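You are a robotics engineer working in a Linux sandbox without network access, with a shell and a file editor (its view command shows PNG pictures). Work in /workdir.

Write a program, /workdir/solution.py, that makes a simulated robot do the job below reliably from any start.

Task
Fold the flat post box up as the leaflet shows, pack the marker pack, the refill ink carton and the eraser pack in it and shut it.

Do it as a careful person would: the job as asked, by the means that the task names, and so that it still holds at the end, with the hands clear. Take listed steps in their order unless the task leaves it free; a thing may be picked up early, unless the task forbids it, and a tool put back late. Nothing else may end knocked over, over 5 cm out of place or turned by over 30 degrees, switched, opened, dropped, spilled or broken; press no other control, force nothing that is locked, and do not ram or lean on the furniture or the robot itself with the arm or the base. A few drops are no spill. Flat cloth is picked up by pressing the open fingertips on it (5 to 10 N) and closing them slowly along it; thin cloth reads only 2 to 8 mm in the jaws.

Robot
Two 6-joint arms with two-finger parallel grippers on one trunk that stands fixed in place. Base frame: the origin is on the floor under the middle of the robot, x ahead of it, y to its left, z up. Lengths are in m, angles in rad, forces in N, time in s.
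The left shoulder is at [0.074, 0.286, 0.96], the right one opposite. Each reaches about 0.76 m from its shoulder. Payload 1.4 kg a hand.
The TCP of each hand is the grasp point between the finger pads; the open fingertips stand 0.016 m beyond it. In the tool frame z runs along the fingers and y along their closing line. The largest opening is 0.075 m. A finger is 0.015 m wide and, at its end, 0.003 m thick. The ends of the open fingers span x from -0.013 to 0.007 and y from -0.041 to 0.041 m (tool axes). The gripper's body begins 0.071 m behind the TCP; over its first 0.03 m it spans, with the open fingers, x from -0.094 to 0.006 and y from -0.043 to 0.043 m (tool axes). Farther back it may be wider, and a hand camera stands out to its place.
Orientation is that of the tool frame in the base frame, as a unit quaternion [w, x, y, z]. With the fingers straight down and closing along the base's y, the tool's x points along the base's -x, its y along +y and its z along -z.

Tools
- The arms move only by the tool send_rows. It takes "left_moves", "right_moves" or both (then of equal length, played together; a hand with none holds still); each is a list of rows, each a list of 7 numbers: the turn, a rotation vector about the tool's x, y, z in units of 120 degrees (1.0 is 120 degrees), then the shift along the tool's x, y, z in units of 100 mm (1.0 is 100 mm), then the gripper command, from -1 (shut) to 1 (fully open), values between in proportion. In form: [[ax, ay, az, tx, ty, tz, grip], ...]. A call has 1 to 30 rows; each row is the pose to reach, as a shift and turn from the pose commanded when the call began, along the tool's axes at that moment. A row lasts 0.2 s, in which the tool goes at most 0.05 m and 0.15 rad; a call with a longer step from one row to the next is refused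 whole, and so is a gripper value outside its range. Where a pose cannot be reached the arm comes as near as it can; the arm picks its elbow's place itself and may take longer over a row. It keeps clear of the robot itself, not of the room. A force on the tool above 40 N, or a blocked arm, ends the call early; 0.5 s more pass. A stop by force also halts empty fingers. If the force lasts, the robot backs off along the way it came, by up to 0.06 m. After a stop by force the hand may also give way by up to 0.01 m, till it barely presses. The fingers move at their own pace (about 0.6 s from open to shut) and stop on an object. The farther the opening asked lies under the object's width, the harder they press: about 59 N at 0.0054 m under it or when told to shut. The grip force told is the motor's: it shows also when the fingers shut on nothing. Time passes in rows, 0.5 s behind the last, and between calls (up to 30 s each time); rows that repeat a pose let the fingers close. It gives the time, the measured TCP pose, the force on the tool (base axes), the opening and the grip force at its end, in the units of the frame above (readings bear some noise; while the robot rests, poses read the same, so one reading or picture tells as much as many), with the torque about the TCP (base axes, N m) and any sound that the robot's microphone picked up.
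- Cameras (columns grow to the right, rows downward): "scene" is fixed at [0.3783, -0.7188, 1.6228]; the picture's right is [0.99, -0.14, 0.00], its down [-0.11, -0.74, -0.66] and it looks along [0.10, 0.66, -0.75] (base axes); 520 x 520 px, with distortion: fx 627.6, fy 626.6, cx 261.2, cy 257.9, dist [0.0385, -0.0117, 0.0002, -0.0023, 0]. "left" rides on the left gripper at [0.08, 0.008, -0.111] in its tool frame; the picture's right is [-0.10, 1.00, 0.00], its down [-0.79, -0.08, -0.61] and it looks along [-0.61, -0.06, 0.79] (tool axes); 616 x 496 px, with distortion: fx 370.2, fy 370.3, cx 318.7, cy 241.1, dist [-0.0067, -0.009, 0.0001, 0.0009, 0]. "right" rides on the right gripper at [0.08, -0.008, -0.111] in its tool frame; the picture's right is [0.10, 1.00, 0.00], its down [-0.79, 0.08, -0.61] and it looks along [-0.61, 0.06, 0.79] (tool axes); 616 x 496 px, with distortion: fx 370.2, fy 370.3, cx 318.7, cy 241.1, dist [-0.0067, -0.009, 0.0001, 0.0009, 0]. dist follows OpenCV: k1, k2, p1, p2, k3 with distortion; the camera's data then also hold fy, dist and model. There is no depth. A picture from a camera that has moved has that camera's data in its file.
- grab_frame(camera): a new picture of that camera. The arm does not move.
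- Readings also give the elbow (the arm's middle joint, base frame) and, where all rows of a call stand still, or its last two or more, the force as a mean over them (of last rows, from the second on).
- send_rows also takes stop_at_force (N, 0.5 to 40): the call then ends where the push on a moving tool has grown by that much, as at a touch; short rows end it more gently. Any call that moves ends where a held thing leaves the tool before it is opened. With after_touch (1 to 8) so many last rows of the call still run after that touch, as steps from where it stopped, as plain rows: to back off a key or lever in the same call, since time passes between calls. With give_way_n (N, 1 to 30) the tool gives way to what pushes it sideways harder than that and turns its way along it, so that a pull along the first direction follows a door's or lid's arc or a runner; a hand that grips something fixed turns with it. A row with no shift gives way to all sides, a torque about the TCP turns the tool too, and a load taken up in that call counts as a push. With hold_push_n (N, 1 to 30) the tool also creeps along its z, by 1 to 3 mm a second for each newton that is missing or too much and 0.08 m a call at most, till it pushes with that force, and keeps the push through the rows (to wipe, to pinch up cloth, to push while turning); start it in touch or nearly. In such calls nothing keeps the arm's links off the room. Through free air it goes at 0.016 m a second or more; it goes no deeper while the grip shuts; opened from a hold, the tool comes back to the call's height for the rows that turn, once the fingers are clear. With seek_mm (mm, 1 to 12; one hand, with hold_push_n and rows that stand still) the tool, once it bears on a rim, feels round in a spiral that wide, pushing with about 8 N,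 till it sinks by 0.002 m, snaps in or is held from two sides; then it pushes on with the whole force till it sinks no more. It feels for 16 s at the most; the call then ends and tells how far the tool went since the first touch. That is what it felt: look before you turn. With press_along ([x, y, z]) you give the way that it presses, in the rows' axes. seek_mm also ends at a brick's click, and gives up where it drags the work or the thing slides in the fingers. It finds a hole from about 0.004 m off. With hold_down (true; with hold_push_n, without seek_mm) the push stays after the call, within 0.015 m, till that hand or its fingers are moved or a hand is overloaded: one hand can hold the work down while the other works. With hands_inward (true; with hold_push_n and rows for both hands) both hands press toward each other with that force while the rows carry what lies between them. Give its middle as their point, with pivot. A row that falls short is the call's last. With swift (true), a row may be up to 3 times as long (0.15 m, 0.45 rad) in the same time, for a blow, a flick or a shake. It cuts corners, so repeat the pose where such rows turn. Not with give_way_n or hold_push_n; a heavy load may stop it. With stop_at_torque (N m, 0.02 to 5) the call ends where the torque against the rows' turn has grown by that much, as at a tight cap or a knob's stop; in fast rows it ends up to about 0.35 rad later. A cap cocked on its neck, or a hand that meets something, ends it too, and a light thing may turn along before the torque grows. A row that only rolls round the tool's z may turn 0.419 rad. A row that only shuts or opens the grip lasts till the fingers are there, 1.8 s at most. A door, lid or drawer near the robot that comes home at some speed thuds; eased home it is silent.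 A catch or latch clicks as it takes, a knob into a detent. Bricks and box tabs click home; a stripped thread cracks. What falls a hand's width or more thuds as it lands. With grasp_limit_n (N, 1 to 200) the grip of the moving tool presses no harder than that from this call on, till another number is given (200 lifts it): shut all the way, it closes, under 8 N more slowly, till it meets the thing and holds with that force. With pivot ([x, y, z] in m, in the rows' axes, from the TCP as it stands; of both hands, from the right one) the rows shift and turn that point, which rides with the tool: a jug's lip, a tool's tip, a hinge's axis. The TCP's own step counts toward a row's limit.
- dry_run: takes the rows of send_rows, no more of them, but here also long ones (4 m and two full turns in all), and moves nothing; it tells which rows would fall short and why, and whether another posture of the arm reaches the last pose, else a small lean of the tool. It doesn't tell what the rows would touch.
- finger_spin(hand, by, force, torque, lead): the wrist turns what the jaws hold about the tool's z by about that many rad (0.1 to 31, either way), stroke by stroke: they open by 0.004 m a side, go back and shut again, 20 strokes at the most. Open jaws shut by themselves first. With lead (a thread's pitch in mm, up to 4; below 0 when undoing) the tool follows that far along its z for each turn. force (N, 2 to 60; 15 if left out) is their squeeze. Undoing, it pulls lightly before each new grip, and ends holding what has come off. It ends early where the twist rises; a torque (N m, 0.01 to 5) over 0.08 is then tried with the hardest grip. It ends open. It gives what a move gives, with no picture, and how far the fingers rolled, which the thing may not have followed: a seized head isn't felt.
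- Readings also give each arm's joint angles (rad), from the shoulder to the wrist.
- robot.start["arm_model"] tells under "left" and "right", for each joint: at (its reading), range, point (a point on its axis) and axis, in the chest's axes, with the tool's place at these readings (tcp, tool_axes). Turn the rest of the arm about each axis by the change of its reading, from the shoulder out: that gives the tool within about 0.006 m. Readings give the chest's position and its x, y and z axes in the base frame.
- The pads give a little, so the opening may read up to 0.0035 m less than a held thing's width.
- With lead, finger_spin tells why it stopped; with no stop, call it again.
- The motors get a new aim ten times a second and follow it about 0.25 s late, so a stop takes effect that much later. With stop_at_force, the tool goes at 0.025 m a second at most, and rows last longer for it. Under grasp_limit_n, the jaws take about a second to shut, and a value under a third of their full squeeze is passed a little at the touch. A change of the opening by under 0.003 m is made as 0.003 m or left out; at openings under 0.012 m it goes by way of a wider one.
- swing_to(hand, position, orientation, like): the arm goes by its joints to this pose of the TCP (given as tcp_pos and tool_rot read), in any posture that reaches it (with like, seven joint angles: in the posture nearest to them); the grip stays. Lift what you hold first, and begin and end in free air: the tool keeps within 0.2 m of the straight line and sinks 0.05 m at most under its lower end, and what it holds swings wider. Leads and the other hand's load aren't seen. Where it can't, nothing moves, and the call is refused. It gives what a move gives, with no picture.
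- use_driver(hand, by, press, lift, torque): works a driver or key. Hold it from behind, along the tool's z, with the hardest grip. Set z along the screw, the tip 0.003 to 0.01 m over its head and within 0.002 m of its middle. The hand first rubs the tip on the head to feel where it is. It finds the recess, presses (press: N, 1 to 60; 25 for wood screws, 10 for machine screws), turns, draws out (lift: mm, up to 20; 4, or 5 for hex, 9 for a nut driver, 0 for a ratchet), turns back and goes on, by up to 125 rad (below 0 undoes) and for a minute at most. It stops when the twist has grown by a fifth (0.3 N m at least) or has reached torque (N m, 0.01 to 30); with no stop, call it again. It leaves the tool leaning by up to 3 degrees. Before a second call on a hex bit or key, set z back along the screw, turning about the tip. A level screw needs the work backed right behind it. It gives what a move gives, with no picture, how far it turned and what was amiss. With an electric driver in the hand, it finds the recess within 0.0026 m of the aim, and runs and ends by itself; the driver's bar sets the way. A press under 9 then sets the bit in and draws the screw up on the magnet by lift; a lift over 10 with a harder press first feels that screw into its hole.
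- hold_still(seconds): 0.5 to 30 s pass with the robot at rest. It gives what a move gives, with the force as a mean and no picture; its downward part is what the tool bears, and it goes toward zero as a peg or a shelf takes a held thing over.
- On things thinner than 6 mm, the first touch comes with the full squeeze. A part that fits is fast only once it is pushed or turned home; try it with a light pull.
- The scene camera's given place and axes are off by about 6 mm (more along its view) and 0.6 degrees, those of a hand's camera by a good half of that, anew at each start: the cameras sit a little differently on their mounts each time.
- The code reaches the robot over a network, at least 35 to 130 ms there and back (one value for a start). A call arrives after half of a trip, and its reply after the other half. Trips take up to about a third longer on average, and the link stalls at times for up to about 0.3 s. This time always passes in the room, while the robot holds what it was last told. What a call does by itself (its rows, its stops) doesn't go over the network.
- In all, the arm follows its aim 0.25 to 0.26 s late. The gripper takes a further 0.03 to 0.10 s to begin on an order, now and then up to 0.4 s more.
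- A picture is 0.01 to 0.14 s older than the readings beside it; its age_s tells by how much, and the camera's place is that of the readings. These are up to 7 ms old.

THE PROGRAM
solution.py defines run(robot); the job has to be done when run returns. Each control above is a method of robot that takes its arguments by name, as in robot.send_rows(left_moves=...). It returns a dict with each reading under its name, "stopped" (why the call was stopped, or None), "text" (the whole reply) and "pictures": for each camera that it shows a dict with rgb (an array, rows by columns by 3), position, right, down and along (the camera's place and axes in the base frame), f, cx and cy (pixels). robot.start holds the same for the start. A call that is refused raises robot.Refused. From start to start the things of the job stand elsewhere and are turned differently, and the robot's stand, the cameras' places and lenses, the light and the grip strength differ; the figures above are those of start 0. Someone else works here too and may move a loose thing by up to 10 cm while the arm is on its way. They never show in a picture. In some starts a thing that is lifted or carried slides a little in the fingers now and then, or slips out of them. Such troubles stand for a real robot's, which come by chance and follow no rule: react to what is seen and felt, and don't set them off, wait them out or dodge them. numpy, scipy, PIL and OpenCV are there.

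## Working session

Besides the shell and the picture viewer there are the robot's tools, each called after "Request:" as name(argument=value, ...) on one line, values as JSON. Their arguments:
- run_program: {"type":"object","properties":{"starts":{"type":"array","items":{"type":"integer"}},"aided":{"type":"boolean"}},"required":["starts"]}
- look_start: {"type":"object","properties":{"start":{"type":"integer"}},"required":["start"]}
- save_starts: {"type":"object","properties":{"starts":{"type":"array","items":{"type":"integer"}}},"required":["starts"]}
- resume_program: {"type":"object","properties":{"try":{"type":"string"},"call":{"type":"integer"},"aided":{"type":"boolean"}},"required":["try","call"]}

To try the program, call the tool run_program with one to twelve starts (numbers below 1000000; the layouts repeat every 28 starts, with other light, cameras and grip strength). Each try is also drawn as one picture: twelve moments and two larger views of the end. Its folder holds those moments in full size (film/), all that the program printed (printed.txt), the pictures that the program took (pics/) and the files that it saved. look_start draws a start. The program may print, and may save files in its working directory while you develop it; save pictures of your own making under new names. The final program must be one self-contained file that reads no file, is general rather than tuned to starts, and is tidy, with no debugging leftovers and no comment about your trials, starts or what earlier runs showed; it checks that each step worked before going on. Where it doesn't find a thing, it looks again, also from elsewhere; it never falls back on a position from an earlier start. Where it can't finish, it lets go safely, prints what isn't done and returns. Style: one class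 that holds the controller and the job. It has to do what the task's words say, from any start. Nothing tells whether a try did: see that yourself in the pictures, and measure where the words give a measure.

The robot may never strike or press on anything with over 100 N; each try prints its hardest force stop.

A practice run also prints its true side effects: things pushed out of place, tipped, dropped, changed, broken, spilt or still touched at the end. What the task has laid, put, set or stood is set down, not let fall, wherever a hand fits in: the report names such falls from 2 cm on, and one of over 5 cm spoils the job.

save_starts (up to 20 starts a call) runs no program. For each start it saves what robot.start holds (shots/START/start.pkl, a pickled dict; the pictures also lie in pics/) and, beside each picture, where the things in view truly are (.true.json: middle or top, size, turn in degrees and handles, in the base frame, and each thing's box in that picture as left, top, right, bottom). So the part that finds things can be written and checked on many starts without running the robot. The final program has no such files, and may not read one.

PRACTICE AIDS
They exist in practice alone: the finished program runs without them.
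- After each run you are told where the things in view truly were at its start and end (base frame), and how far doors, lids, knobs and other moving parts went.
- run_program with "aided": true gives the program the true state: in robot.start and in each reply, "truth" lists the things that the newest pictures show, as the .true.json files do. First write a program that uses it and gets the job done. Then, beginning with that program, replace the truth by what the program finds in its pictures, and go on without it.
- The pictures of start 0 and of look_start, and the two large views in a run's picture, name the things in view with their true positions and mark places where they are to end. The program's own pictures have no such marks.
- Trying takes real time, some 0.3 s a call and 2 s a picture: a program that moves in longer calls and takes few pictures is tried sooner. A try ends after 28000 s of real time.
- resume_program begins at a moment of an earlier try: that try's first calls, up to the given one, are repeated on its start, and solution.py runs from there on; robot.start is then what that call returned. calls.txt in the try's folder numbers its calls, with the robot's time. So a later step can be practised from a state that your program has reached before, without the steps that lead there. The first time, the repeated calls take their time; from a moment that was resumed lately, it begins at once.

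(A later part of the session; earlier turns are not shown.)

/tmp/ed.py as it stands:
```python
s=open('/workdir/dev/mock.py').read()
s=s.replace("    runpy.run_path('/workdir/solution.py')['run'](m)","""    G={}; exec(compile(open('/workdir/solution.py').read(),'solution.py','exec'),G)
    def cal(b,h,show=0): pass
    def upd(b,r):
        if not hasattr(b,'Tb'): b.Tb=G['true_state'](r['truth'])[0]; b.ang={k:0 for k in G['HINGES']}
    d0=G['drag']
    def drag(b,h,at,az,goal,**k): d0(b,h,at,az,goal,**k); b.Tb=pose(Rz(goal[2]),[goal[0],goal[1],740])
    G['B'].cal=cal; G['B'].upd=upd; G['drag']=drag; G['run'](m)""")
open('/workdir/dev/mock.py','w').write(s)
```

```bash
cd /workdir && cat src/a_paths.py src/b_control.py
```

```text
# ---------------------------------------------------------------- strokes of the hands
# Each function gives named lists of waypoints in the box frame for tool axes R.

# One way to do a step; holds are the points where the other hand may press on the blank meanwhile.
Way = namedtuple("Way", "name hand strokes cost holds press", defaults=(0.0, (), 12.0))
HOVER = 55.0
HOLDING = [stance(heading, pitch, lean) for heading in range(0, 360, 30)
           for pitch, lean in ((0, 0), (30, 0), (0, 25), (0, -25), (25, 25), (25, -25))]


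def hinge_line(name, along):
    """A point on the hinge of a flat panel, the hinge's axis, the way out and the panel's length."""
    _, point, axis, outline = PANELS[name]
    out = np.cross(UP, axis)
    return point + along * np.abs(axis), axis, out, dot(outline - point[:2], out[:2]).max()


def pressing(point, R, force):
    """The shut fingers hold the blank down."""
    point = np.r_[point, CARD]
    return {"press": [aim(R, point + 3 * UP, 0, lead=lowest(R)), aim(R, point, 0, -UP * force, lead=lowest(R))],
            "release": [aim(R, point + height * UP, 0, lead=lowest(R)) for height in (3, 70)]}


def gripping(point, R):
    """Takes a standing wall between the fingers."""
    return {"grip": [aim(R, point, opening, lead=lowest(R)) for opening in (30, 0, 0)],
            "release": [aim(R, point + height * UP, 30, lead=lowest(R)) for height in (0, 0, 45)]}


def swinging(which, end, R, start=26, over=168):
    """Pinches an ear and turns it round its corner, nearly up to its side."""
    away, inward = (-U if end == "front" else U), -SIDE[which] * V

    def turned(angle, opening, height=31, aside=0):
        Q = rot(np.cross(away, inward), angle)
        return aim(Q @ R, 58.3 * away - 91.5 * inward + Q @ (46 * away - aside * inward) + height * UP, opening, lead=lowest(R))

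    return {"grip": [turned(start, 70, aside=12), turned(start, 0), turned(start, 0)],
            "swing": [turned(angle, 0) for angle in np.linspace(start, over, 12)] + [turned(over, 0)],
            "release": [turned(angle, 0) for angle in np.linspace(over, 95, 5)]
            + [turned(95, 24), turned(95, 24), turned(95, 24, 75)]}


def on_panel(name, point, **angles):
    """Where a point of the flat blank is when the hinges have these angles."""
    return apply(panel_poses([angles.get(hinge, 0) for hinge in HINGES])[NAMES.index(name)], point)


def with_finger(R, side, point, opening, force=(0, 0, 0)):
    """A waypoint with the tip of the finger that lies toward that side at the point."""
    across = R[:, 1] * np.sign(R[:, 1] @ side)
    return aim(R, point - across * opening / 2, opening, force, np.asarray(point), lowest(R))


def rolling(R):
    """Levers the front wall up by its far edge and pushes its upper half over."""
    ramp = rot(V, -25) @ R

    def behind(front, top, opening, force=(0, 0, 0), u=-150):
        return with_finger(ramp, -U, on_panel("inner", (u, 0, 0), front=front, top=top), opening, force)

    return {"lever": [with_finger(ramp, -U, (-167, 0, 3), 30), behind(0, 0, 30, -4 * UP, -167),
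                      behind(0, 0, 30, 14 * U - 2 * UP, -164), behind(8, 0, 30, 14 * U + 2 * UP, -164),
                      behind(22, 0, 30, 8 * U + 3 * UP, -160), behind(40, 0, 30, 3 * U + 2 * UP)],
            "raise": [behind(front, 0, 24, 3 * U) for front in (55, 70, 90)],
            "over": [behind(92, top, 20, rot(V, top) @ U * 7) for top in (15, 35, 55, 75, 90)],
            "release": [behind(92, 45, 20), behind(70, 45, 20), behind(40, 40, 20), shifted(behind(40, 40, 20), 50 * UP)]}


def creasing(name, along, R, now, over, push=21.0):
    """A fingertip prises a flat panel up by its edge, gets under it, and bends it so far over that
    it springs back to upright."""
    hinge, axis, out, length = hinge_line(name, along)
    ramp = rot(axis, -22) @ R

    def behind(angle, short=9, push=0.0, lift=0.0, opening=26, height=0):
        Q = rot(axis, angle)
        point = hinge + Q @ (out * (length - short) - UP * CARD / 2) + UP * height
        return with_finger(ramp, out, point, opening, Q @ (UP * lift - out * push))

    under = max(now - 20, now / 3)
    return {"prise": [behind(0, -4, height=3), behind(0, -4, 0, -8), behind(0, 2, push, -8), behind(10, 2, push, 2.5),
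                      behind(22, 2, push, 5), behind(42, 2, push, 4)],
            "ease": [behind(30, 2, 8, 2), behind(18, -12)],
            "bend": [behind(under, -12), behind(under, 0), behind(under + 8, 7, 2)]
            + [behind(angle, lift=3.5, opening=26 if angle < 120 else 14)
               for angle in (40, 65, 90, 112, 132, 148, over) if angle > under + 15],
            "release": [behind(angle, lift=lift, opening=14) for angle, lift in ((135, 2), (110, 1), (80, 0))]
            + [behind(80, opening=26, height=45)]}


# Parts of the estimated state. Each arm has six joint offsets, a shift of its base (2), a shift
# of its tool (3) and the sag of its wrist; the scene camera has a shift and a turn.
PLACE, FOLDS = slice(0, 3), slice(3, 17)
ERRORS = {"scene": slice(17, 23), "left": slice(23, 35), "right": slice(35, 47)}
MAP_CORNER, MAP_SIZE, CELL = np.array([0, -640]), (240, 360), 4.0
ARM_DOUBT = [0.7, 1, 1, 3, 3, 3, 7, 5, 1.5, 1.5, 1.5, 1]


class BoxPacker:
    """The controller and the job."""

    def __init__(self, robot):
        self.robot, self.reading = robot, robot.start
        self.state = np.zeros(47)
        self.state[[ERRORS[hand].stop - 1 for hand in SIDE]] = 1.8
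        self.doubt = np.diag(np.r_[[8, 8, 2], [0.3] * 14, [7] * 3, [0.7] * 3, ARM_DOUBT * 2] ** 2)
        self.sent, self.joints, self.effort, self.lag, self.settled = {}, {}, {}, {}, {}
        for hand in SIDE:
            self.effort[hand] = np.r_[OPEN, np.zeros(6)]
            self.rebase(hand)
            self.settled[hand] = 4
        self.mount = {h: inv(self.sent[h]) @ told_pose(robot.start["pictures"][h]) for h in SIDE}
        self.mount_error = {hand: np.zeros(3) for hand in SIDE}
        self.mount_shifts = {hand: [] for hand in SIDE}
        self.ground = np.full((*MAP_SIZE, 3), 500.0)

    # ------------------------------------------------------------ what is known

    @property
    def box(self):
        return on_table(*self.state[PLACE])

    def angle(self, hinge):
        return self.state[FOLDS][HINGES.index(hinge)]

    def panel(self, name):
        return panel_poses(self.state[FOLDS])[NAMES.index(name)]

    def forget(self, index, value, spread):
        self.doubt[index], self.doubt[:, index] = 0, 0
        self.state[index], self.doubt[index, index] = value, spread ** 2

    def expect(self, hinge, angle=None, spread=15.0):
        """Notes what an action should have done to a hinge."""
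        self.forget(FOLDS.start + HINGES.index(hinge), self.angle(hinge) if angle is None else angle,
                    spread)

    def expect_place(self, spread=8.0, place=None):
        """Notes that the box may have moved."""
        for i, value in enumerate(self.state[PLACE].copy() if place is None else place):
            self.forget(i, value, spread if i < 2 else spread / 2.5)

    def read_joints(self, hand):
        return np.delete(self.reading[hand + "_joint angles"], 2)

    def opening(self, hand):
        return self.reading[hand + "_gripper_width"] * 1000

    def joint_error(self, hand, q, errors):
        T, J = forward(hand, q)
        weight = np.r_[-UP, np.cross(T[:3, :3] @ [-30, 0, -110], -UP)] @ J / 400
        return np.radians(errors[:6] + errors[11] * weight * [0, 0, 0, 1, 1, 0])

    def true_pose(self, hand, q, errors=None):
        """Where the tool really is when the motors read q."""
        errors = self.state[ERRORS[hand]] if errors is None else errors
        T = forward(hand, q + self.joint_error(hand, q, errors))[0]
        return pose(p=(*errors[6:8], 0)) @ T @ pose(p=errors[8:11])

    def motor_angles(self, hand, T):
        errors = self.state[ERRORS[hand]]
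        q = solve(hand, pose(p=(*-errors[6:8], 0)) @ T @ pose(p=-errors[8:11]))[0]
        return q - self.joint_error(hand, q, errors)

    def tool(self, hand):
        """Measured pose of the tool in the box frame."""
        return inv(self.box) @ self.true_pose(hand, self.read_joints(hand))

    # ------------------------------------------------------------ moving

    def rebase(self, hand):
        """The robot has taken the pose at which it stopped for its command."""
        self.joints[hand], self.lag[hand] = self.read_joints(hand), np.zeros(6)
        self.sent[hand], self.settled[hand] = forward(hand, self.joints[hand])[0], 0
        self.effort[hand] = np.r_[self.effort[hand][0], np.zeros(6)]

    def settle(self, hand):
        """Learns from where a free arm has come to rest what its command and its friction are."""
        q, lead = self.read_joints(hand), self.lag[hand] * DEAD_BAND - DROOP
        self.settled[hand] = 1 if np.abs(q - self.joints[hand]).max() > 0.05 else self.settled[hand] + 1
        self.sent[hand] = blend(self.sent[hand], forward(hand, q + lead)[0], 1 / min(self.settled[hand], 4))
        self.lag[hand] = np.clip((solve(hand, self.sent[hand])[0] + DROOP - q) / DEAD_BAND, -1, 1)
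        self.joints[hand] = q

    def play(self, tracks):
        """Sends lists of (joint angles, effort), leading the soft joints by what friction and the
        wanted force take. Returns whether the robot got through them without a stop."""
        steps = {hand: [] for hand in tracks}
        for i in range(min(map(len, tracks.values()))):
            goals, parts = {}, 1
            for hand, track in tracks.items():
                q, effort = track[i]
                self.lag[hand] = np.clip(self.lag[hand] + (q - self.joints[hand]) / 0.004, -1, 1)
                lead = self.lag[hand] * DEAD_BAND - DROOP + effort[1:] @ forward(hand, q)[1] / STIFFNESS
                self.joints[hand], self.effort[hand] = q, effort
                before = steps[hand][-1][0] if steps[hand] else self.sent[hand]
                goals[hand] = before, forward(hand, np.clip(q + lead, LOWEST, HIGHEST))[0]
                change = inv(before) @ goals[hand][1]
                parts = max(parts, np.linalg.norm(change[:3, 3]) / 48, np.linalg.norm(turn_of(change)) / 8.3)
            for hand, (before, goal) in goals.items():
                steps[hand] += [(blend(before, goal, f), self.effort[hand][0])
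                                for f in np.linspace(0, 1, int(np.ceil(parts)) + 1)[1:]]
        while all(steps.values()):
            rows = {}
            for hand, todo in steps.items():
                changes = [(inv(self.sent[hand]) @ T, opening) for T, opening in todo[:30]]
                rows[hand + "_moves"] = [
                    np.r_[turn_of(T) / 120, T[:3, 3] / 100, np.clip(2 * opening / OPEN - 1, -1, 1)].tolist()
                    for T, opening in changes]
                self.sent[hand], steps[hand] = todo[:30][-1][0], todo[30:]
            self.reading = self.robot.send_rows(**rows)
            if self.reading["stopped"] or any("out of reach" in key for key in self.reading):
                for hand in steps:
                    self.rebase(hand)
                return False
        return True

    def move(self, paths, step=12.0, frame=None):
        """Takes hands through waypoints in straight lines; the frame is the box's unless given."""
        frame = self.box if frame is None else frame
        now = {hand: (self.true_pose(hand, self.joints[hand]), self.effort[hand]) for hand in paths}
        tracks = {hand: [] for hand in paths}
        for i in range(max(map(len, paths.values()))):
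            goals, parts = {}, 1
            for hand, path in paths.items():
                T, effort = path[min(i, len(path) - 1)]
                goals[hand] = frame @ T, np.r_[effort[0], (effort[1:].reshape(2, 3) @ frame[:3, :3].T).ravel()]
                change, more = inv(now[hand][0]) @ goals[hand][0], goals[hand][1] - now[hand][1]
                parts = max(parts, np.linalg.norm(change[:3, 3]) / step, np.linalg.norm(more[1:4]) / 4,
                            np.linalg.norm(turn_of(change)) / min(6, step / 2), abs(more[0]) / 20)
            for hand, (T, effort) in goals.items():
                start, before = now[hand]
                tracks[hand] += [(self.motor_angles(hand, blend(start, T, f)), before + (effort - before) * f)
                                 for f in np.linspace(0, 1, int(np.ceil(parts)) + 1)[1:]]
            now = goals
        return self.play(tracks)

    def insist(self, hand, times=2):
        """Leads an arm that is held back by as much more as it lacks."""
        goal = self.joints[hand]
        for _ in range(times):
            lack = goal - self.read_joints(hand)
            if not self.play({hand: [(self.joints[hand] + lack * share, self.effort[hand]) for share in (0.5, 0.9)]}):
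                return False
        return True

    def room(self, points):
        """Distances from the table's front edge, from anything on the table, and from tall things."""
        cell = np.clip((points[..., :2] - MAP_CORNER) / CELL + 0.5, 0, np.array(MAP_SIZE) - 1).astype(int)
        return np.moveaxis(self.ground[cell[..., 0], cell[..., 1]], -1, 0)

    def clearance(self, balls):
        """Distance from the robot's platform, the table and what stands about."""
        radius, height = balls[..., 3], balls[..., 2] - TABLE
        _, low, tall = self.room(balls)
        platform = np.linalg.norm(np.maximum(np.abs(balls[..., :3] - PLATFORM[0]) - PLATFORM[1], 0), axis=-1)
        table = height + np.where(np.arange(radius.shape[-1]) < 2 * len(FINGER_BALLS), 100, 10)
        return (np.min([platform, table, tall + height / 5, np.hypot(low, np.maximum(height - 25, 0))], 0) - radius).min(-1)

    def box_balls(self, box):
        rows = EDGES[::4]
        poses = box @ panel_poses(self.state[FOLDS])[rows[:, 0].astype(int)]
        return np.einsum("nij,nj->ni", poses, np.c_[rows[:, 1:3], np.ones((len(rows), 2))])

    def raised(self, hand, T, height):
        """The pose at that height, pointing outward as far as the wrist needs it."""
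        axis = np.cross(unit(np.r_[T[:2, 3] - [60, 300 * SIDE[hand]], 0]), UP)
        poses = np.array([pose(rot(axis, tilt) @ T[:3, :3], (*T[:2, 3], height)) for tilt in range(0, 70, 10)])
        return poses[np.argmax(np.minimum(solve(hand, poses)[1], min(0.15, solve(hand, T)[1])))]

    def route(self, hand, goal, opening):
        """Poses that lead to the goal, and by how much they come nearer to things than they should."""
        start, other = self.true_pose(hand, self.joints[hand]), OTHER[hand]
        other_arm = arm_balls(other, self.true_pose(other, self.joints[other]), self.effort[other][0])[1]
        box, best = self.box_balls(self.box), (None, np.inf)
        for height, drawn_in in ((0, 0), (90, 0), (140, 0), (200, 0), (270, 0), (140, 1), (270, 1)):
            ends = [start, goal]
            if height:
                ends = [self.raised(hand, T, max(T[2, 3], TABLE + height)) for T in ends]
            stops = [solve(hand, T)[0] for T in ends]
            if drawn_in:
                stops[1:1] = [np.r_[q[0], PARKED[1:5], q[5]] for q in stops]
            poses = [blend(start, ends[0], f) for f in np.linspace(0, 1, int(ends[0][2, 3] - start[2, 3] + 69) // 35)]
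            for a, b in zip(stops, stops[1:]):
                poses += [forward(hand, q)[0] for q in np.linspace(a, b, int(np.abs(b - a).max() / 0.1) + 2)[1:]]
            poses += [blend(ends[1], goal, f) for f in np.linspace(0, 1, int(ends[1][2, 3] - goal[2, 3]) // 35 + 2)[1:]]
            margin, balls = arm_balls(hand, np.array(poses), opening)
            room = np.array([self.clearance(balls), gap(balls, other_arm) - 10, gap(balls, box), margin * 300 + 15])
            lack = (np.minimum(room[:, [0, -1]].min(1), 15)[:, None] - room).max()
            if lack < best[1]:
                best = poses, lack
            if lack < 1:
                break
        return best

    def travel(self, hand, waypoint, frame=None):
        """Goes to a waypoint through free air."""
        goal, opening = (self.box if frame is None else frame) @ waypoint[0], waypoint[1][0]
        before = self.effort[hand][0]
        poses, lack = self.route(hand, goal, max(opening, before))
        if lack > 15:
            raise RuntimeError(f"no free way for the {hand} arm")
        poses[-1:] = [blend(poses[-2], goal, f) for f in (0.55, 0.85, 1)]
        self.play({hand: [(self.motor_angles(hand, T), np.r_[opening if i else before, np.zeros(6)])
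                          for i, T in enumerate(poses[1:])]})
        self.settle(hand)

    def park(self, hand):
        if np.abs(self.joints[hand] - PARKED).max() > 0.15:
            self.travel(hand, (forward(hand, PARKED)[0], [OPEN]), np.eye(4))
```

```bash
cd /workdir && cat src/c_vision.py src/c_zplan.py src/d_fold.py
```

```text
    # ------------------------------------------------------------ seeing the box

    def grab(self, camera):
        picture = dict(self.robot.grab_frame(camera=camera)["pictures"][camera], camera=camera)
        if camera in SIDE:
            picture["joints"] = solve(camera, told_pose(picture) @ inv(self.mount[camera]))[0]
            picture["opening"] = self.opening(camera)
        return picture

    def camera_pose(self, picture, errors=None):
        camera = picture["camera"]
        errors = self.state[ERRORS[camera]] if errors is None else errors
        if camera not in SIDE:
            return told_pose(picture) @ pose(rot(errors[3:]), errors[:3])
        return (self.true_pose(camera, picture["joints"], errors) @ pose(p=self.mount_error[camera])
                @ self.mount[camera])

    def measure_mount(self, picture):
        """How far a hand's camera sits off its told place, from the outline of the fingers."""
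        points, along = [], []
        for s in (-1, 1):
            for a, b, count in zip(FINGER, FINGER[1:], (10, 5, 2, 10, 8)):
                points += list((np.linspace(a, b, count + 2)[1:-1] + V * picture["opening"] / 2) * [1, s, 1])
                along += [unit(b - a) * [s, 1, s]] * count
        points, mount, shift = np.array(points), self.mount[picture["camera"]], np.zeros(3)
        red = cv2.GaussianBlur(picture["rgb"][..., 0].astype("f4"), (0, 0), 0.7)
        for reach in (24, 16, 10, 6, 4, 3, 2):
            pixels, normals = edge_normals(picture, mount, points - shift, np.array(along))
            offsets = np.arange(-reach - 1, reach + 1.01, 0.25)
            profile = sample(red, pixels[:, None] + offsets[:, None] * normals[:, None])
            found = pixels + normals * offsets[4:-4][(profile[:, 8:] - profile[:, :-8]).argmax(1), None]
            shift = least_squares(lambda d: dot(project(picture, mount, points - d) - found, normals),
                                  shift, loss="soft_l1", f_scale=reach / 6).x
        return shift

    def unhidden(self, picture, camera):
        """Mask of the pixels that the arms don't cover."""
        mask = np.ones(picture["rgb"].shape[:2], "u1")
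        for hand in SIDE:
            if hand == picture["camera"]:
                mount = pose(p=self.mount_error[hand]) @ self.mount[hand]
                finger = np.vstack([(-60, 0, -60), FINGER, (TOE, 25, -56), (-40, 25, -60)]) + V * picture["opening"] / 2
                body = [(-1, -62, -61), (-1, 62, -61), (-1, 62, -120), (-1, -62, -120)]
                for outline in (finger, finger * [1, -1, 1], body):
                    cv2.fillPoly(mask, [project(picture, mount, outline).astype("i4")], 0)
                continue
            balls = arm_balls(hand, self.box @ self.tool(hand), self.opening(hand))[1]
            for ball, pixel in zip(balls, project(picture, camera, balls[:, :3])):
                if np.abs(pixel).max() < 1500:
                    radius = 1.1 * ball[3] * picture["f"] / apply(inv(camera), ball[:3])[2]
                    cv2.circle(mask, (int(pixel[0]), int(pixel[1])), int(radius), 0, -1)
        return cv2.erode(mask, np.ones((7, 7), "u1"))

    def features(self, picture, camera):
        """Per pixel: brightness, two tints, likeness to the card, and whether it is unhidden."""
        r, g, b = cv2.split(cv2.GaussianBlur(picture["rgb"].astype("f4"), (0, 0), 0.7))
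        mask = self.unhidden(picture, camera).astype("f4")
        layers = np.dstack([g, (g - r) / (g + r + 30), (b - g) / (b + g + 30), mask])
        poses = self.box @ panel_poses(self.state[FOLDS])[EDGES[:, 0].astype(int)]
        faces = np.einsum("nij,nj->ni", poses[:, :3], np.c_[EDGES[:, 1:3] - 20 * EDGES[:, 3:5], np.ones((len(EDGES), 2))])
        seen = sample(layers, project(picture, camera, faces)[None])[0]
        seen = seen[(seen[:, 3] > 0.99) & (seen[:, 0] > 25) & (seen[:, 0] < 245)]
        if len(seen) < 20:
            return None
        card = np.median(seen[seen[:, 1] >= np.percentile(seen[:, 1], 30)], 0)
        layers = (layers[..., :3] - card[:3]) / [card[0], 0.17, 0.33]
        like = np.exp(-0.5 * (layers[..., 1] / 0.2) ** 2 - 0.5 * (layers[..., 2] / 0.25) ** 2)
        like *= np.clip((layers[..., 0] + 0.7) / 0.2, 0, 1)
        return np.dstack([layers, like, mask]).astype("f4")

    def rough_fit(self, picture, camera, features):
        """Searches the place of the box, then hinge after hinge, as far as they are in doubt."""
        shrink = 2 if picture["camera"] in SIDE else 1
        small = cv2.resize(features, None, fx=1 / shrink, fy=1 / shrink, interpolation=cv2.INTER_AREA)
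        grid = np.dstack(np.meshgrid(np.arange(small.shape[1]), np.arange(small.shape[0])))
        votes = []
        for angle in np.arange(16) * np.pi / 8:
            normal = np.array([np.cos(angle), np.sin(angle)])
            strength = edge_strength(sample(small, grid - normal), sample(small, grid + normal))
            strength = np.minimum(strength / 0.25, 1) ** 2 * sample(small[..., 3], grid - 2 * normal)
            strength = np.mean([sample(strength.astype("f4"), grid + k * normal[::-1] * [1, -1])
                                for k in (-4, -2, 0, 2, 4)], 0)
            votes.append(cv2.blur(cv2.dilate(strength, np.ones((3, 3), "u1")), (3, 3)) - 0.25 * small[..., 4])
        votes = np.pad(votes, ((0, 0), (1, 1), (1, 1)))

        def score(points, along, outward):
            pixels = project(picture, camera, points)
            normals = (project(picture, camera, points + along) - pixels)[..., ::-1] * [1, -1]
            normals *= np.sign(dot(project(picture, camera, points + outward) - pixels, normals))[..., None]
            way = np.round(np.arctan2(normals[..., 1], normals[..., 0]) * 8 / np.pi).astype(int) % 16
            cell = np.clip((pixels + 0.5) // shrink + 1, 0, np.array(votes.shape[:0:-1]) - 1).astype(int)
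            return votes[way, cell[..., 1], cell[..., 0]].sum(-1)

        def known_cuts():
            *edges, panel = visible_cuts(on_table(*guess[PLACE]) @ panel_poses(guess[FOLDS]), camera[:3, 3])
            return [values[~CARRIED[panel][:, unsure].any(1)] for values in edges]

        guess, spread = self.state[:FOLDS.stop].copy(), np.sqrt(np.diag(self.doubt))
        unsure = spread[FOLDS] > 4
        if spread[:2].max() > 3:
            points, along, outward = known_cuts()
            steps = np.arange(-2.5 * spread[0], 2.5 * spread[0] + 1, 2.5)
            shifts = np.array([(x, y, 0) for x in steps for y in steps])
            best, start = -np.inf, guess[PLACE].copy()
            for turn in np.arange(-2.5 * spread[2], 2.5 * spread[2] + 0.5, 1.3):
                T = about(self.box[:3, 3], UP, turn)
                total = 2 * score(apply(T, points[::2]) + shifts[:, None], along[::2] @ T[:3, :3].T, outward[::2] @ T[:3, :3].T)
                total -= dot(shifts, shifts) / spread[0] ** 2 + (turn / spread[2]) ** 2
                if total.max() > best:
                    best, guess[PLACE] = total.max(), start + shifts[total.argmax()] + UP * turn
        for k in np.flatnonzero(unsure):
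            i, unsure[k] = FOLDS.start + k, False
            angles = self.state[i] + np.arange(-3 * spread[i], 3 * spread[i] + 1, 1.5 if CARRIED[:, k].sum() > 3 else 2.5)
            totals = []
            for guess[i] in angles:
                totals.append(score(*known_cuts()) - 0.3 * ((guess[i] - self.state[i]) / spread[i]) ** 2)
            guess[i] = angles[np.argmax(totals)]
        return guess

    def fit(self, picture):
        """Updates the state from the cut edges in a picture. Returns whether the box was seen."""
        start, errors = self.camera_pose(picture), ERRORS[picture["camera"]]
        features = self.features(picture, start)
        if features is None:
            return False
        # The fit works on the box's state and a small motion of the camera.
        link = np.vstack([np.eye(FOLDS.stop, len(self.state)), np.zeros((6, len(self.state)))])
        for i, nudge in enumerate(np.eye(errors.stop - errors.start) * 0.1):
            change = inv(start) @ self.camera_pose(picture, self.state[errors] + nudge)
            link[-6:, errors.start + i] = np.r_[change[:3, 3], turn_of(change)] / 0.1
        noise = np.r_[[1e-4] * FOLDS.stop, np.array([0.5] * 3 + [0.02] * 3) * (1 if "joints" in picture else 0.02)]
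        prior = link @ self.doubt @ link.T + np.diag(noise)
        stiffness = np.linalg.inv(prior)
        delta = np.r_[self.rough_fit(picture, start, features) - self.state[:FOLDS.stop], np.zeros(6)]
        for width in (20, 12, 7, 4, 2.5, 1.5, 1, 1)[0 if np.trace(prior[-3:, -3:]) > 4 else 3:]:
            now, camera = self.state[:FOLDS.stop] + delta[:-6], start @ pose(rot(delta[-3:]), delta[-6:-3])
            poses = on_table(*now[PLACE]) @ panel_poses(now[FOLDS])
            edges = visible_cuts(poses, camera[:3, 3])
            shown = sample(features[..., 4], project(picture, camera, edges[0])[None])[0] > 0.99
            if shown.sum() < 30:
                return False
            points, along, outward, panel = (values[shown] for values in edges)
            pixels, normals = edge_normals(picture, camera, points, along)
            normals *= np.sign(dot(project(picture, camera, points + outward) - pixels, normals))[:, None]
            offsets = np.arange(-2 * width - 5, 2 * width + 5.01, 0.5)
            profile = np.mean([sample(features, project(picture, camera, points + k * along)[:, None]
                                      + offsets[:, None] * normals[:, None]) for k in (-1.5, 0, 1.5)], 0)
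            strength = edge_strength(profile[:, 3:-7], profile[:, 7:-3])
            peaks = (strength[:, 1:-1] >= strength[:, :-2]) & (strength[:, 1:-1] > strength[:, 2:])
            peaks = peaks * np.minimum(strength[:, 1:-1] / 0.15, 1) ** 2 * profile[:, :-12, 3]
            slope = np.stack([dot(project(picture, camera, points + 0.1 * e) - pixels, normals) / 0.1
                              for e in np.eye(3)], 1)
            pivots = [(poses[0, :3, 3], UP)]
            pivots += [(apply(T, PANELS[h][1]), T[:3, :3] @ PANELS[h][2]) for h, T in zip(HINGES, poses[1:])]
            pivots += [(camera[:3, 3], -axis) for axis in camera[:3, :3].T]
            turns = np.radians([dot(slope, np.cross(axis, points - origin)) for origin, axis in pivots]).T
            J = np.c_[slope[:, :2], turns[:, 0], turns[:, 1:-3] * CARRIED[panel], -slope @ camera[:3, :3], turns[:, -3:]]
            variance = width ** 2 + 0.3 * dot(slope, slope)
            change = np.zeros_like(delta)
            for _ in range(4):
                weights = peaks * np.exp(-0.5 * (offsets[6:-6] - (J @ change)[:, None]) ** 2 / variance[:, None])
                misses = weights @ offsets[6:-6] / (weights.sum(1) + 1e-9)
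                match = weights.sum(1) / (weights.sum(1) + 0.15)
                share = np.bincount(panel, match, len(NAMES)) / (np.bincount(panel, None, len(NAMES)) + 2)
                pull = J.T * (match * (share[panel] > 0.3) / variance / 4)
                change = np.linalg.solve(pull @ J + stiffness, pull @ misses - stiffness @ delta)
            delta += change
        self.match = match.mean()
        if match.mean() < 0.4:
            return False
        gain = self.doubt @ link.T @ stiffness
        self.state += gain @ delta
        self.doubt -= gain @ (prior - np.linalg.inv(pull @ J + stiffness)) @ gain.T
        self.doubt = (self.doubt + self.doubt.T) / 2
        return True

    def look(self, camera):
        picture = self.grab(camera)
        if camera in SIDE and picture["opening"] > 25 and len(self.mount_shifts[camera]) < 7:
            self.mount_shifts[camera].append(self.measure_mount(picture))
            self.mount_error[camera] = np.median(self.mount_shifts[camera], 0)
        return self.fit(picture)

    # ------------------------------------------------------------ choosing how and where

    def ease(self, hand, poses, opening):
        """Room to the joints' limits and to things for each row of tool poses, and the arm's balls."""
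        errors = self.state[ERRORS[hand]]
        margin, balls = arm_balls(hand, pose(p=(*-errors[6:8], 0)) @ poses, opening, np.radians(errors[:6]))
        balls[..., :2] += errors[6:8]
        return np.minimum(300 * margin - 10, self.clearance(balls)).min(-1), balls

    def leeway(self, hand, boxes, strokes):
        """How much room an arm has for the strokes, for each pose of the box, and its balls."""
        path = sum(strokes.values(), [])
        keys = [shifted(path[0], UP * HOVER)]
        for T, effort in path:
            if all(np.abs(T - key)[:3].max(0) @ [40, 40, 40, 1] > 15 for key, _ in keys):
                keys.append((T, effort))
        poses = boxes[:, None] @ np.array([T for T, _ in keys])
        ease, balls = self.ease(hand, poses, max(effort[0] for _, effort in keys))
        pressed = np.array([T[:, 3] for T, effort in path if effort[3] < -8] + [[0, 0, 0, 1]])
        borne = self.room(np.einsum("nij,kj->nki", boxes, pressed))[0].min(1)
        return np.minimum(ease, borne - 10), balls

    def best_way(self, ways, place, spare=10):
        """The cheapest of the ways that can be done at that place, and a hold for the other hand."""
        box, rated = on_table(*place)[None], []
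        for way in ways:
            leeway, balls = self.leeway(way.hand, box, way.strokes)
            if leeway[0] > spare:
                rated.append((way.cost - min(leeway[0], 50) / 50, len(rated), way, balls[0]))
        for _, _, way, balls in sorted(rated):
            if not way.holds:
                return way, None
            other = OTHER[way.hand]
            holds = [(point, R) for point in way.holds for R in HOLDING]
            poses = box @ np.array([[pose(R, np.r_[point, z] - TIP * R[:, 2]) for z in (0, 70)] for point, R in holds])
            ease, helper = self.ease(other, poses, 0)
            standing = self.box_balls(box[0])
            leeway = np.min([ease, self.room(poses[:, 0, :3, 3])[0] - 10,
                             gap(helper[:, 0], standing[standing[:, 2] > TABLE + 10]) + 17], 0)
            for i in np.flatnonzero(leeway > spare):
                leeway[i] = min(leeway[i], gap(helper[i, 0], balls.reshape(-1, 4)) - 10)
            i = np.argmax(np.minimum(leeway, 45) - 40 * poses[:, 0, 2, 2] * (leeway > spare))
            if leeway[i] > spare:
                return way, holds[i]
        return None, None

    def footing(self, boxes):
        """How far the box stays from the things on the table, and its base from the table's edge."""
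        points = self.box_balls(np.eye(4))[::2]
        edge, low, _ = self.room(np.einsum("nij,kj->nki", boxes, points))
        return np.minimum(low.min(1), edge[:, (np.abs(points[:, :2]) < [64, 94]).all(1)].min(1) + 10)

    def rated_places(self, ways, later=()):
        """Places of the box where one of the ways can be done, the handiest first."""
        x, y, heading = self.state[PLACE]
        places = np.array([(a, b, heading + turn) for a in range(200, 601, 25) for b in range(-150, 501, 25)
                           for turn in range(-120, 121, 12)], float)
        boxes = np.array([on_table(*place) for place in places])
        footing = self.footing(boxes)
        cost = (np.hypot(places[:, 0] - x, places[:, 1] - y) / 400 + np.abs(places[:, 2] - heading) / 120
                - np.minimum(footing, 40) / 40 + np.where(footing > 15, 0, np.inf))
        for step, options in enumerate([ways, *later]):
            open_ = np.flatnonzero(np.isfinite(cost))
            least = np.full(len(open_), 2.0 if step else np.inf)
            for way in options:
                leeway = self.leeway(way.hand, boxes[open_], way.strokes)[0]
                least = np.where(leeway > 18, np.minimum(least, way.cost + 2 - np.minimum(leeway, 50) / 25), least)
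            cost[open_] += least * 0.7 ** step
        return places[np.argsort(cost)[:np.isfinite(cost).sum()]]

    def handle_for(self, place):
        """A way to take the box to that place, and the poses it passes through."""
        boxes = np.array([on_table(*p) for p in np.linspace(self.state[PLACE], place, 9)])
        footing = self.footing(boxes)
        if footing.min() < min(footing[0] - 3, 10):
            return None, None
        ways = [Way(which, hand, gripping(np.array([0, 91.5 * s, 28]), stance(heading, pitch)), pitch / 30)
                for which, s in SIDE.items() if self.angle(which + " side") > 70
                for hand in SIDE for heading in (0, 180) for pitch in (0, 30)]
        leeways = [self.leeway(way.hand, boxes, way.strokes)[0].min() for way in ways]
        if max(leeways, default=0) < 10:
            return None, None
        return ways[np.argmax([min(room, 50) / 25 - way.cost - 9 * (room < 10) for way, room in zip(ways, leeways)])], boxes

    def approach(self, hand, strokes, height=None):
        """Hovers over the start of the strokes and looks where the box lies."""
        hover = shifted(next(iter(strokes.values()))[0], UP * (height or HOVER))
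        self.travel(hand, hover)
        self.look(hand)
        self.move({hand: [hover]}, step=6)
        self.settle(hand)

    def carry(self, way, boxes):
        """Slides the box through these poses."""
        hand, strokes = way.hand, way.strokes
        self.park(OTHER[hand])
        self.approach(hand, strokes)
        held = shifted(strokes["grip"][-1], 3 * UP)
        self.move({hand: strokes["grip"] + [held] + [(inv(self.box) @ box @ held[0], held[1]) for box in boxes[1:]]}, step=18)
        self.expect_place(6, (*boxes[-1, :2, 3], turn_of(boxes[-1])[2]))
        self.move({hand: strokes["grip"][-1:] + strokes["release"]}, step=18)
        self.look(hand)

    def prepare(self, ways, later=()):
        """Moves the box if it must, sets the helping hand on it and hovers with the working one."""
        for _ in range(4):
            way, hold = self.best_way(ways, self.state[PLACE])
            if way:
                break
            for place in self.rated_places(ways, later)[:400]:
                handle, boxes = self.handle_for(place)
                if handle and self.best_way(ways, place, 18)[0]:
                    self.log("carry to", place, handle.hand)
                    self.carry(handle, boxes)
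                    break
            else:
                break
        if not way:
            raise RuntimeError("found no place where the arms reach the box")
        self.log("way", way.hand, next(iter(way.strokes.values()))[0][0][:3, 2], hold and hold[0], hold and hold[1][:, 2])
        helper = OTHER[way.hand]
        if hold:
            self.park(way.hand)
            self.hold = pressing(*hold, way.press)
            self.approach(helper, self.hold, 65)
            self.move({helper: self.hold["press"]})
            self.expect_place()
        else:
            self.park(helper)
        self.approach(way.hand, way.strokes)
        return way[:3]

    # ------------------------------------------------------------ folding

    def flat_ways(self, name):
        hinge, axis, out, _ = hinge_line(name, 0)
        heading = np.degrees(np.arctan2(axis[1], axis[0]))
        over, alongs, across, inside = {"side": (160, (-35, 0, 35), 40, (70, 105)), "wing": (158, (0, 15), 35, (70, 105)),
                                        "flap": (166, (-50, 0, 50), 65, (45, 65))}[name.split()[-1]]
        holds = [(hinge + axis * a - out * i)[:2] for a in (-across, 0, across) for i in inside]
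        return [Way(name, hand, creasing(name, along, stance(heading + flip, pitch), self.angle(name), over),
                    pitch / 100 + abs(along) / 200, holds, 22)
                for hand in SIDE for flip in (0, 180) for pitch in (0, 25) for along in alongs]

    def fold_flat(self, name, hand, strokes):
        self.move({hand: strokes["lever"]}, step=10)
        self.tell("lever", hand, cam=hand)
        self.move({hand: strokes["bend"]}, step=10)
        self.tell("bend", hand, cam=hand)
        self.insist(hand, 3)
        self.tell("over", hand, cam=hand)
        self.move({hand: strokes["release"]}, step=15)
        self.settle(hand)
        self.expect(name, 92, 8)
        for other in HINGES:
            if PANELS[other][0] == name:
                self.expect(other, -10, 8)
        self.expect_place(8)
        self.look(hand)
        self.park(hand)
        self.move({OTHER[hand]: self.hold["release"]}, step=25)
        self.expect_place()

    def ear_ways(self, name):
        which, end, _ = name.split()
        holds = [(u, v) for u in ((85, 150, 205) if end == "front" else (-85, -145)) for v in (-60, 0, 60)]
        return [Way(name, hand, swinging(which, end, stance(heading, pitch)), pitch / 50, holds, 10)
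                for hand in SIDE for heading in (0, 180) for pitch in (0, 15)]

    def fold_ear(self, name, hand, strokes):
        self.move({hand: strokes["grip"] + strokes["swing"]})
        self.insist(hand, 1)
        self.tell("ear", hand, cam=hand)
        self.move({hand: strokes["release"]}, step=15)
        self.settle(hand)
        self.expect(name, 95, 12)
        self.expect(PANELS[name][0], spread=5)
        self.expect_place()
        self.look(hand)
        self.park(hand)
        self.move({OTHER[hand]: self.hold["release"]}, step=25)
        self.expect_place()

    def front_ways(self, name):
        holds = [(5, v) for v in (-50, 0, 50)]
        return [Way(name, hand, rolling(stance(heading, pitch)), pitch / 50, holds, 22)
                for hand in SIDE for heading in (90, -90) for pitch in (0, 15, 30)]
```

```bash
cd /workdir; ls dev dev/old bak; cat dev/dbg.py dev/x.py dev/mk.sh dev/lg.sh dev/ed.py
```

```text
bak:
src1

dev:
dbg.py
ed.py
lg.sh
lib.py
mk.sh
mock.py
old
ortho.npy
ortho.py
show.py
t2.py
t3.py
t4.py
t5.py
x.py
y.py

dev/old:
arm.py
base0.py
c1.py
c2.py
core.py
e1.py
e2.py
e3.py
e4.py
e5.py
e6.py
fit0.py
kin0.py
mk.sh
mock.py
model.py
mot.py
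show.py
t1.py

import pickle, copy, glob, time
np.set_printoptions(precision=1, suppress=True, linewidth=200)
TN={'inner wall':'inner','wall top':'top','front wall':'front','back wall':'back','left lid wing':'left wing','right lid wing':'right wing','lid flap':'flap'}
SH=lambda n:''.join(w[0] for w in n.split()) if ' ' in n else n
def true_state(truth):
    T={TN.get(t['name'][14:],t['name'][14:]):t for t in truth if t['name'].startswith('flat post box')}; ang={k:t['now'] for k,t in T.items() if k in HINGES}
    if '' not in T: return None,ang
    b=T['']; PP=panel_poses([ang.get(h,0) for h in HINGES]); A=[[0,0,1.4]]; Q=[np.array(b['centre'])*1000]
    for k in ang:
        if 'ear' not in k and 'wing' not in k and all(h in ang for h in HINGES if carries(h,k)): A.append(apply(PP[NAMES.index(k)],PANELS[k][1])); Q.append(np.array(T[k]['pivot'])*1000)
    A,Q=np.array(A),np.array(Q); a,q=A-A.mean(0),Q-Q.mean(0); y=np.radians(b['yaw']+90)
    yaw=np.degrees(np.arctan2((a[:,0]*q[:,1]-a[:,1]*q[:,0]).sum()+3000*np.sin(y),(a[:,:2]*q[:,:2]).sum()+3000*np.cos(y))); p=Q.mean(0)-rot(UP,yaw)@A.mean(0); ang['tilt']=b['tilt']
    return np.array([p[0],p[1],yaw]),ang
class Tap:
    """counts calls, keeps the truth"""
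    def __init__(s,robot,b): s.r=robot; s.b=b; s.start=robot.start; s.Refused=getattr(robot,'Refused',KeyError)
    def __getattr__(s,k):
        def f(**a):
            r=getattr(s.r,k)(**a); s.b.n+=1; s.b.took(r)
            ex=[str(v)[:150] for k,v in r.items() if v and (k=='stopped' or 'out of reach' in k or 'sound' in k or 'heard' in k or 'micro' in k)]
            new={k:str(v)[:100] for k,v in r.items() if not k.startswith(('left_','right_','chest','stop','left joints','right joints')) and k not in('pictures','text','truth','time') and 'out of reach' not in k}
            if k_ok(k) and (ex or new): s.b.log('  ##',s.b.n,ex,new or '')
            return r
        k_ok=lambda k:k!='grab_frame'
        return f
class Dev(BoxPacker):
    KEEP=None; cheat=False; quiet=False
    def __init__(s,robot):
        s.n=0; s.tp=None; s.ta={}; s.truth=None; s.f=open('log.txt','w'); s.rec=open('rec.pkl','wb'); s.sf=open('state.pkl','wb'); st=robot.start
        if st['time']>0.5:
            s.robot=Tap(robot,s); s.reading=st
            for f in sorted(glob.glob('/workdir/runs/*/state.pkl'))[::-1]:
                S=[x for x in loadall(f) if 'q' in x and abs(x['time']-st['time'])<8 and max(np.abs(s.read_joints(h)-x['q'][h]).max() for h in SIDE)<.006]
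                if S: x=min(S[::-1],key=lambda x:round(abs(x['time']-st['time']),1)); s.__dict__.update(x['vars']); s.log('resumed',f[14:-10],s.n); break
            else: raise Exception('NO STATE')
        else: BoxPacker.__init__(s,Tap(robot,s))
        s.took(st)
    def vars(s): return {k:v for k,v in s.__dict__.items() if k not in('robot','reading','f','rec','sf','truth')}
    def mark(s): pickle.dump(dict(time=s.reading['time'],q={h:s.read_joints(h) for h in SIDE},vars=s.vars()),s.sf); s.sf.flush()
    def log(s,*a): print(*a,file=s.f,flush=True)
    def took(s,r):
        if r.get('truth'):
            s.truth=r['truth']; p,a=true_state(r['truth']); s.ta.update(a); s.fresh=a
            if p is not None: s.tp=p
    def play(s,tracks):
        r=BoxPacker.play(s,tracks); s.mark(); return r
    def grab(s,camera):
        p=BoxPacker.grab(s,camera); q=dict(p); q['rgb']=cv2.imencode('.png',p['rgb'])[1]
        pickle.dump(dict(n=s.n,pic=q,truth=s.truth,vars=s.vars(),reading={k:v for k,v in s.reading.items() if k not in('pictures','arm_model','truth')}),s.rec); s.rec.flush(); return p
    def fit(s,p):
        sd0=np.sqrt(np.diag(s.doubt))[FOLDS]; s.match=0; ok=BoxPacker.fit(s,p); sd=np.sqrt(np.diag(s.doubt))[FOLDS]; fr=getattr(s,'fresh',{})
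        e=s.state[PLACE]-s.tp if s.tp is not None else s.state[PLACE].copy(); e[2]=wrap(e[2])
        txt=' '.join('%s=%.0f%s%s'%(SH(h),s.angle(h),'?' if d>4 else '','(%.0f)'%fr[h] if h in fr else '') for h,d0,d in zip(HINGES,sd0,sd) if d0>4 or abs(s.angle(h)-fr.get(h,s.angle(h)))>5)
        if not s.quiet or not ok or txt or np.abs(e).max()>3: s.log(s.n,'look',p['camera'][0],'%.2f'%s.match,'' if ok else 'FAILED',e,txt)
        if s.cheat:
            for h in HINGES:
                if h in fr and abs(s.angle(h)-fr[h])>4: s.expect(h,fr[h],1)
            if np.abs(e).max()>4: s.expect_place(1,s.tp)
        s.mark(); return ok
    def tell(s,tag='',*hands,cam='scene'):
        if cam: s.grab(cam)
        o=[]
        for h in hands: o+=[h[0],apply(inv(on_table(*s.tp))@s.box@s.tool(h),[0,0,TIP]),'F',(np.array(s.reading[h+'_force'])@s.box[:3,:3]).round().astype(int),'w%.0f/%.0fN'%(s.opening(h),s.reading[h+'_grip_force'])]
        s.log(s.n,tag,*o,s.tp.round(),' '.join('%s=%.0f'%(SH(k),v) for k,v in s.ta.items() if abs(v)>2.5))
def loadall(f):
    out=[]; f=open(f,'rb')
    while 1:
        try: out.append(pickle.load(f))
        except Exception: return out
def begin(robot,edge=290,leaflet=760):
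    b=Dev(robot); b.cheat=True; b.quiet=True
    if b.n==0:
        G=np.dstack(np.meshgrid(*[np.arange(n) for n in MAP_SIZE],indexing='ij'))*CELL+MAP_CORNER
        m=[t for t in b.truth if t['name'] in('marker pack','eraser pack')]; c=np.mean([t['centre'] for t in m],0)[:2]*1000
        d=np.linalg.norm(np.maximum(np.abs((G-c)@rot(UP,m[0]['yaw'])[:2,:2])-[105,135],0),axis=-1); tall=np.maximum(leaflet-G[...,0],0)
        b.ground=np.dstack([G[...,0]-edge,np.minimum(d,tall),tall])
        b.expect_place(8,b.tp); [b.look(c) for c in ('scene','left')]
    return b
def stage(b,names,ways,do):
    names=list(names)
    while names:
        W=[ways(n) for n in names]; name,hand,st=b.prepare(sum(W,[]),W); b.log(b.n,'==',name); do(name,hand,st); names.remove(name)
def steps(b,h,tag,path,cam='scene',each=False):
    for p in ([[w] for w in path] if each else [path]): b.move({h:p}); b.tell(tag,h,cam=cam)
def run(robot):
    b=begin(robot)
    stage(b,['left side','right side'],b.flat_ways,b.fold_flat)
    stage(b,[h for h in HINGES if 'ear' in h],b.ear_ways,b.fold_ear)
    _,h,S=b.prepare(b.front_ways('front'))
    for k in S: steps(b,h,k,S[k],each=k=='over')
# mk.sh exp.py : development build
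cd /workdir; cat src/*.py dev/dbg.py dev/$1 > solution.py
cd /workdir; date +%T; cat $(ls -d runs/* | tail -1)/log.txt | sed -E 's/ +/ /g; s/\[ /[/g'
def sub(f,*pairs):
    f='/workdir/'+f; s=open(f).read()
    for a,b in zip(pairs[::2],pairs[1::2]):
        assert a in s,(f,a); s=s.replace(a,b)
    open(f,'w').write(s)
def put(f,text):
    """replaces (or appends) the functions/methods defined in text"""
    import re
    f='/workdir/'+f; s=open(f).read(); text=text.strip('\n')+'\n'; ind=re.match(' *',text).group()
    for part in re.split(r'(?m)^(?=%sdef )'%ind,text)[1:]:
        name=re.match(r' *def (\w+)',part).group(1); part=part.rstrip('\n')+'\n'; gap='\n' if ind else '\n\n'
        m=re.search(r'(?m)^%sdef %s\(.*\n(?:\n*%s .*\n)*'%(ind,name,ind),s)
        s=s[:m.start()]+part+s[m.end():] if m else s.rstrip('\n')+'\n'+gap+part+gap
    open(f,'w').write(s)
def drop(f,*names):
    import re
    f='/workdir/'+f; s=open(f).read()
    for name in names:
        m=re.search(r'(?m)^( *)def %s\(.*\n(?:\n*\1 .*\n)*\n*'%name,s); s=s[:m.start()]+s[m.end():]
    open(f,'w').write(s)
```

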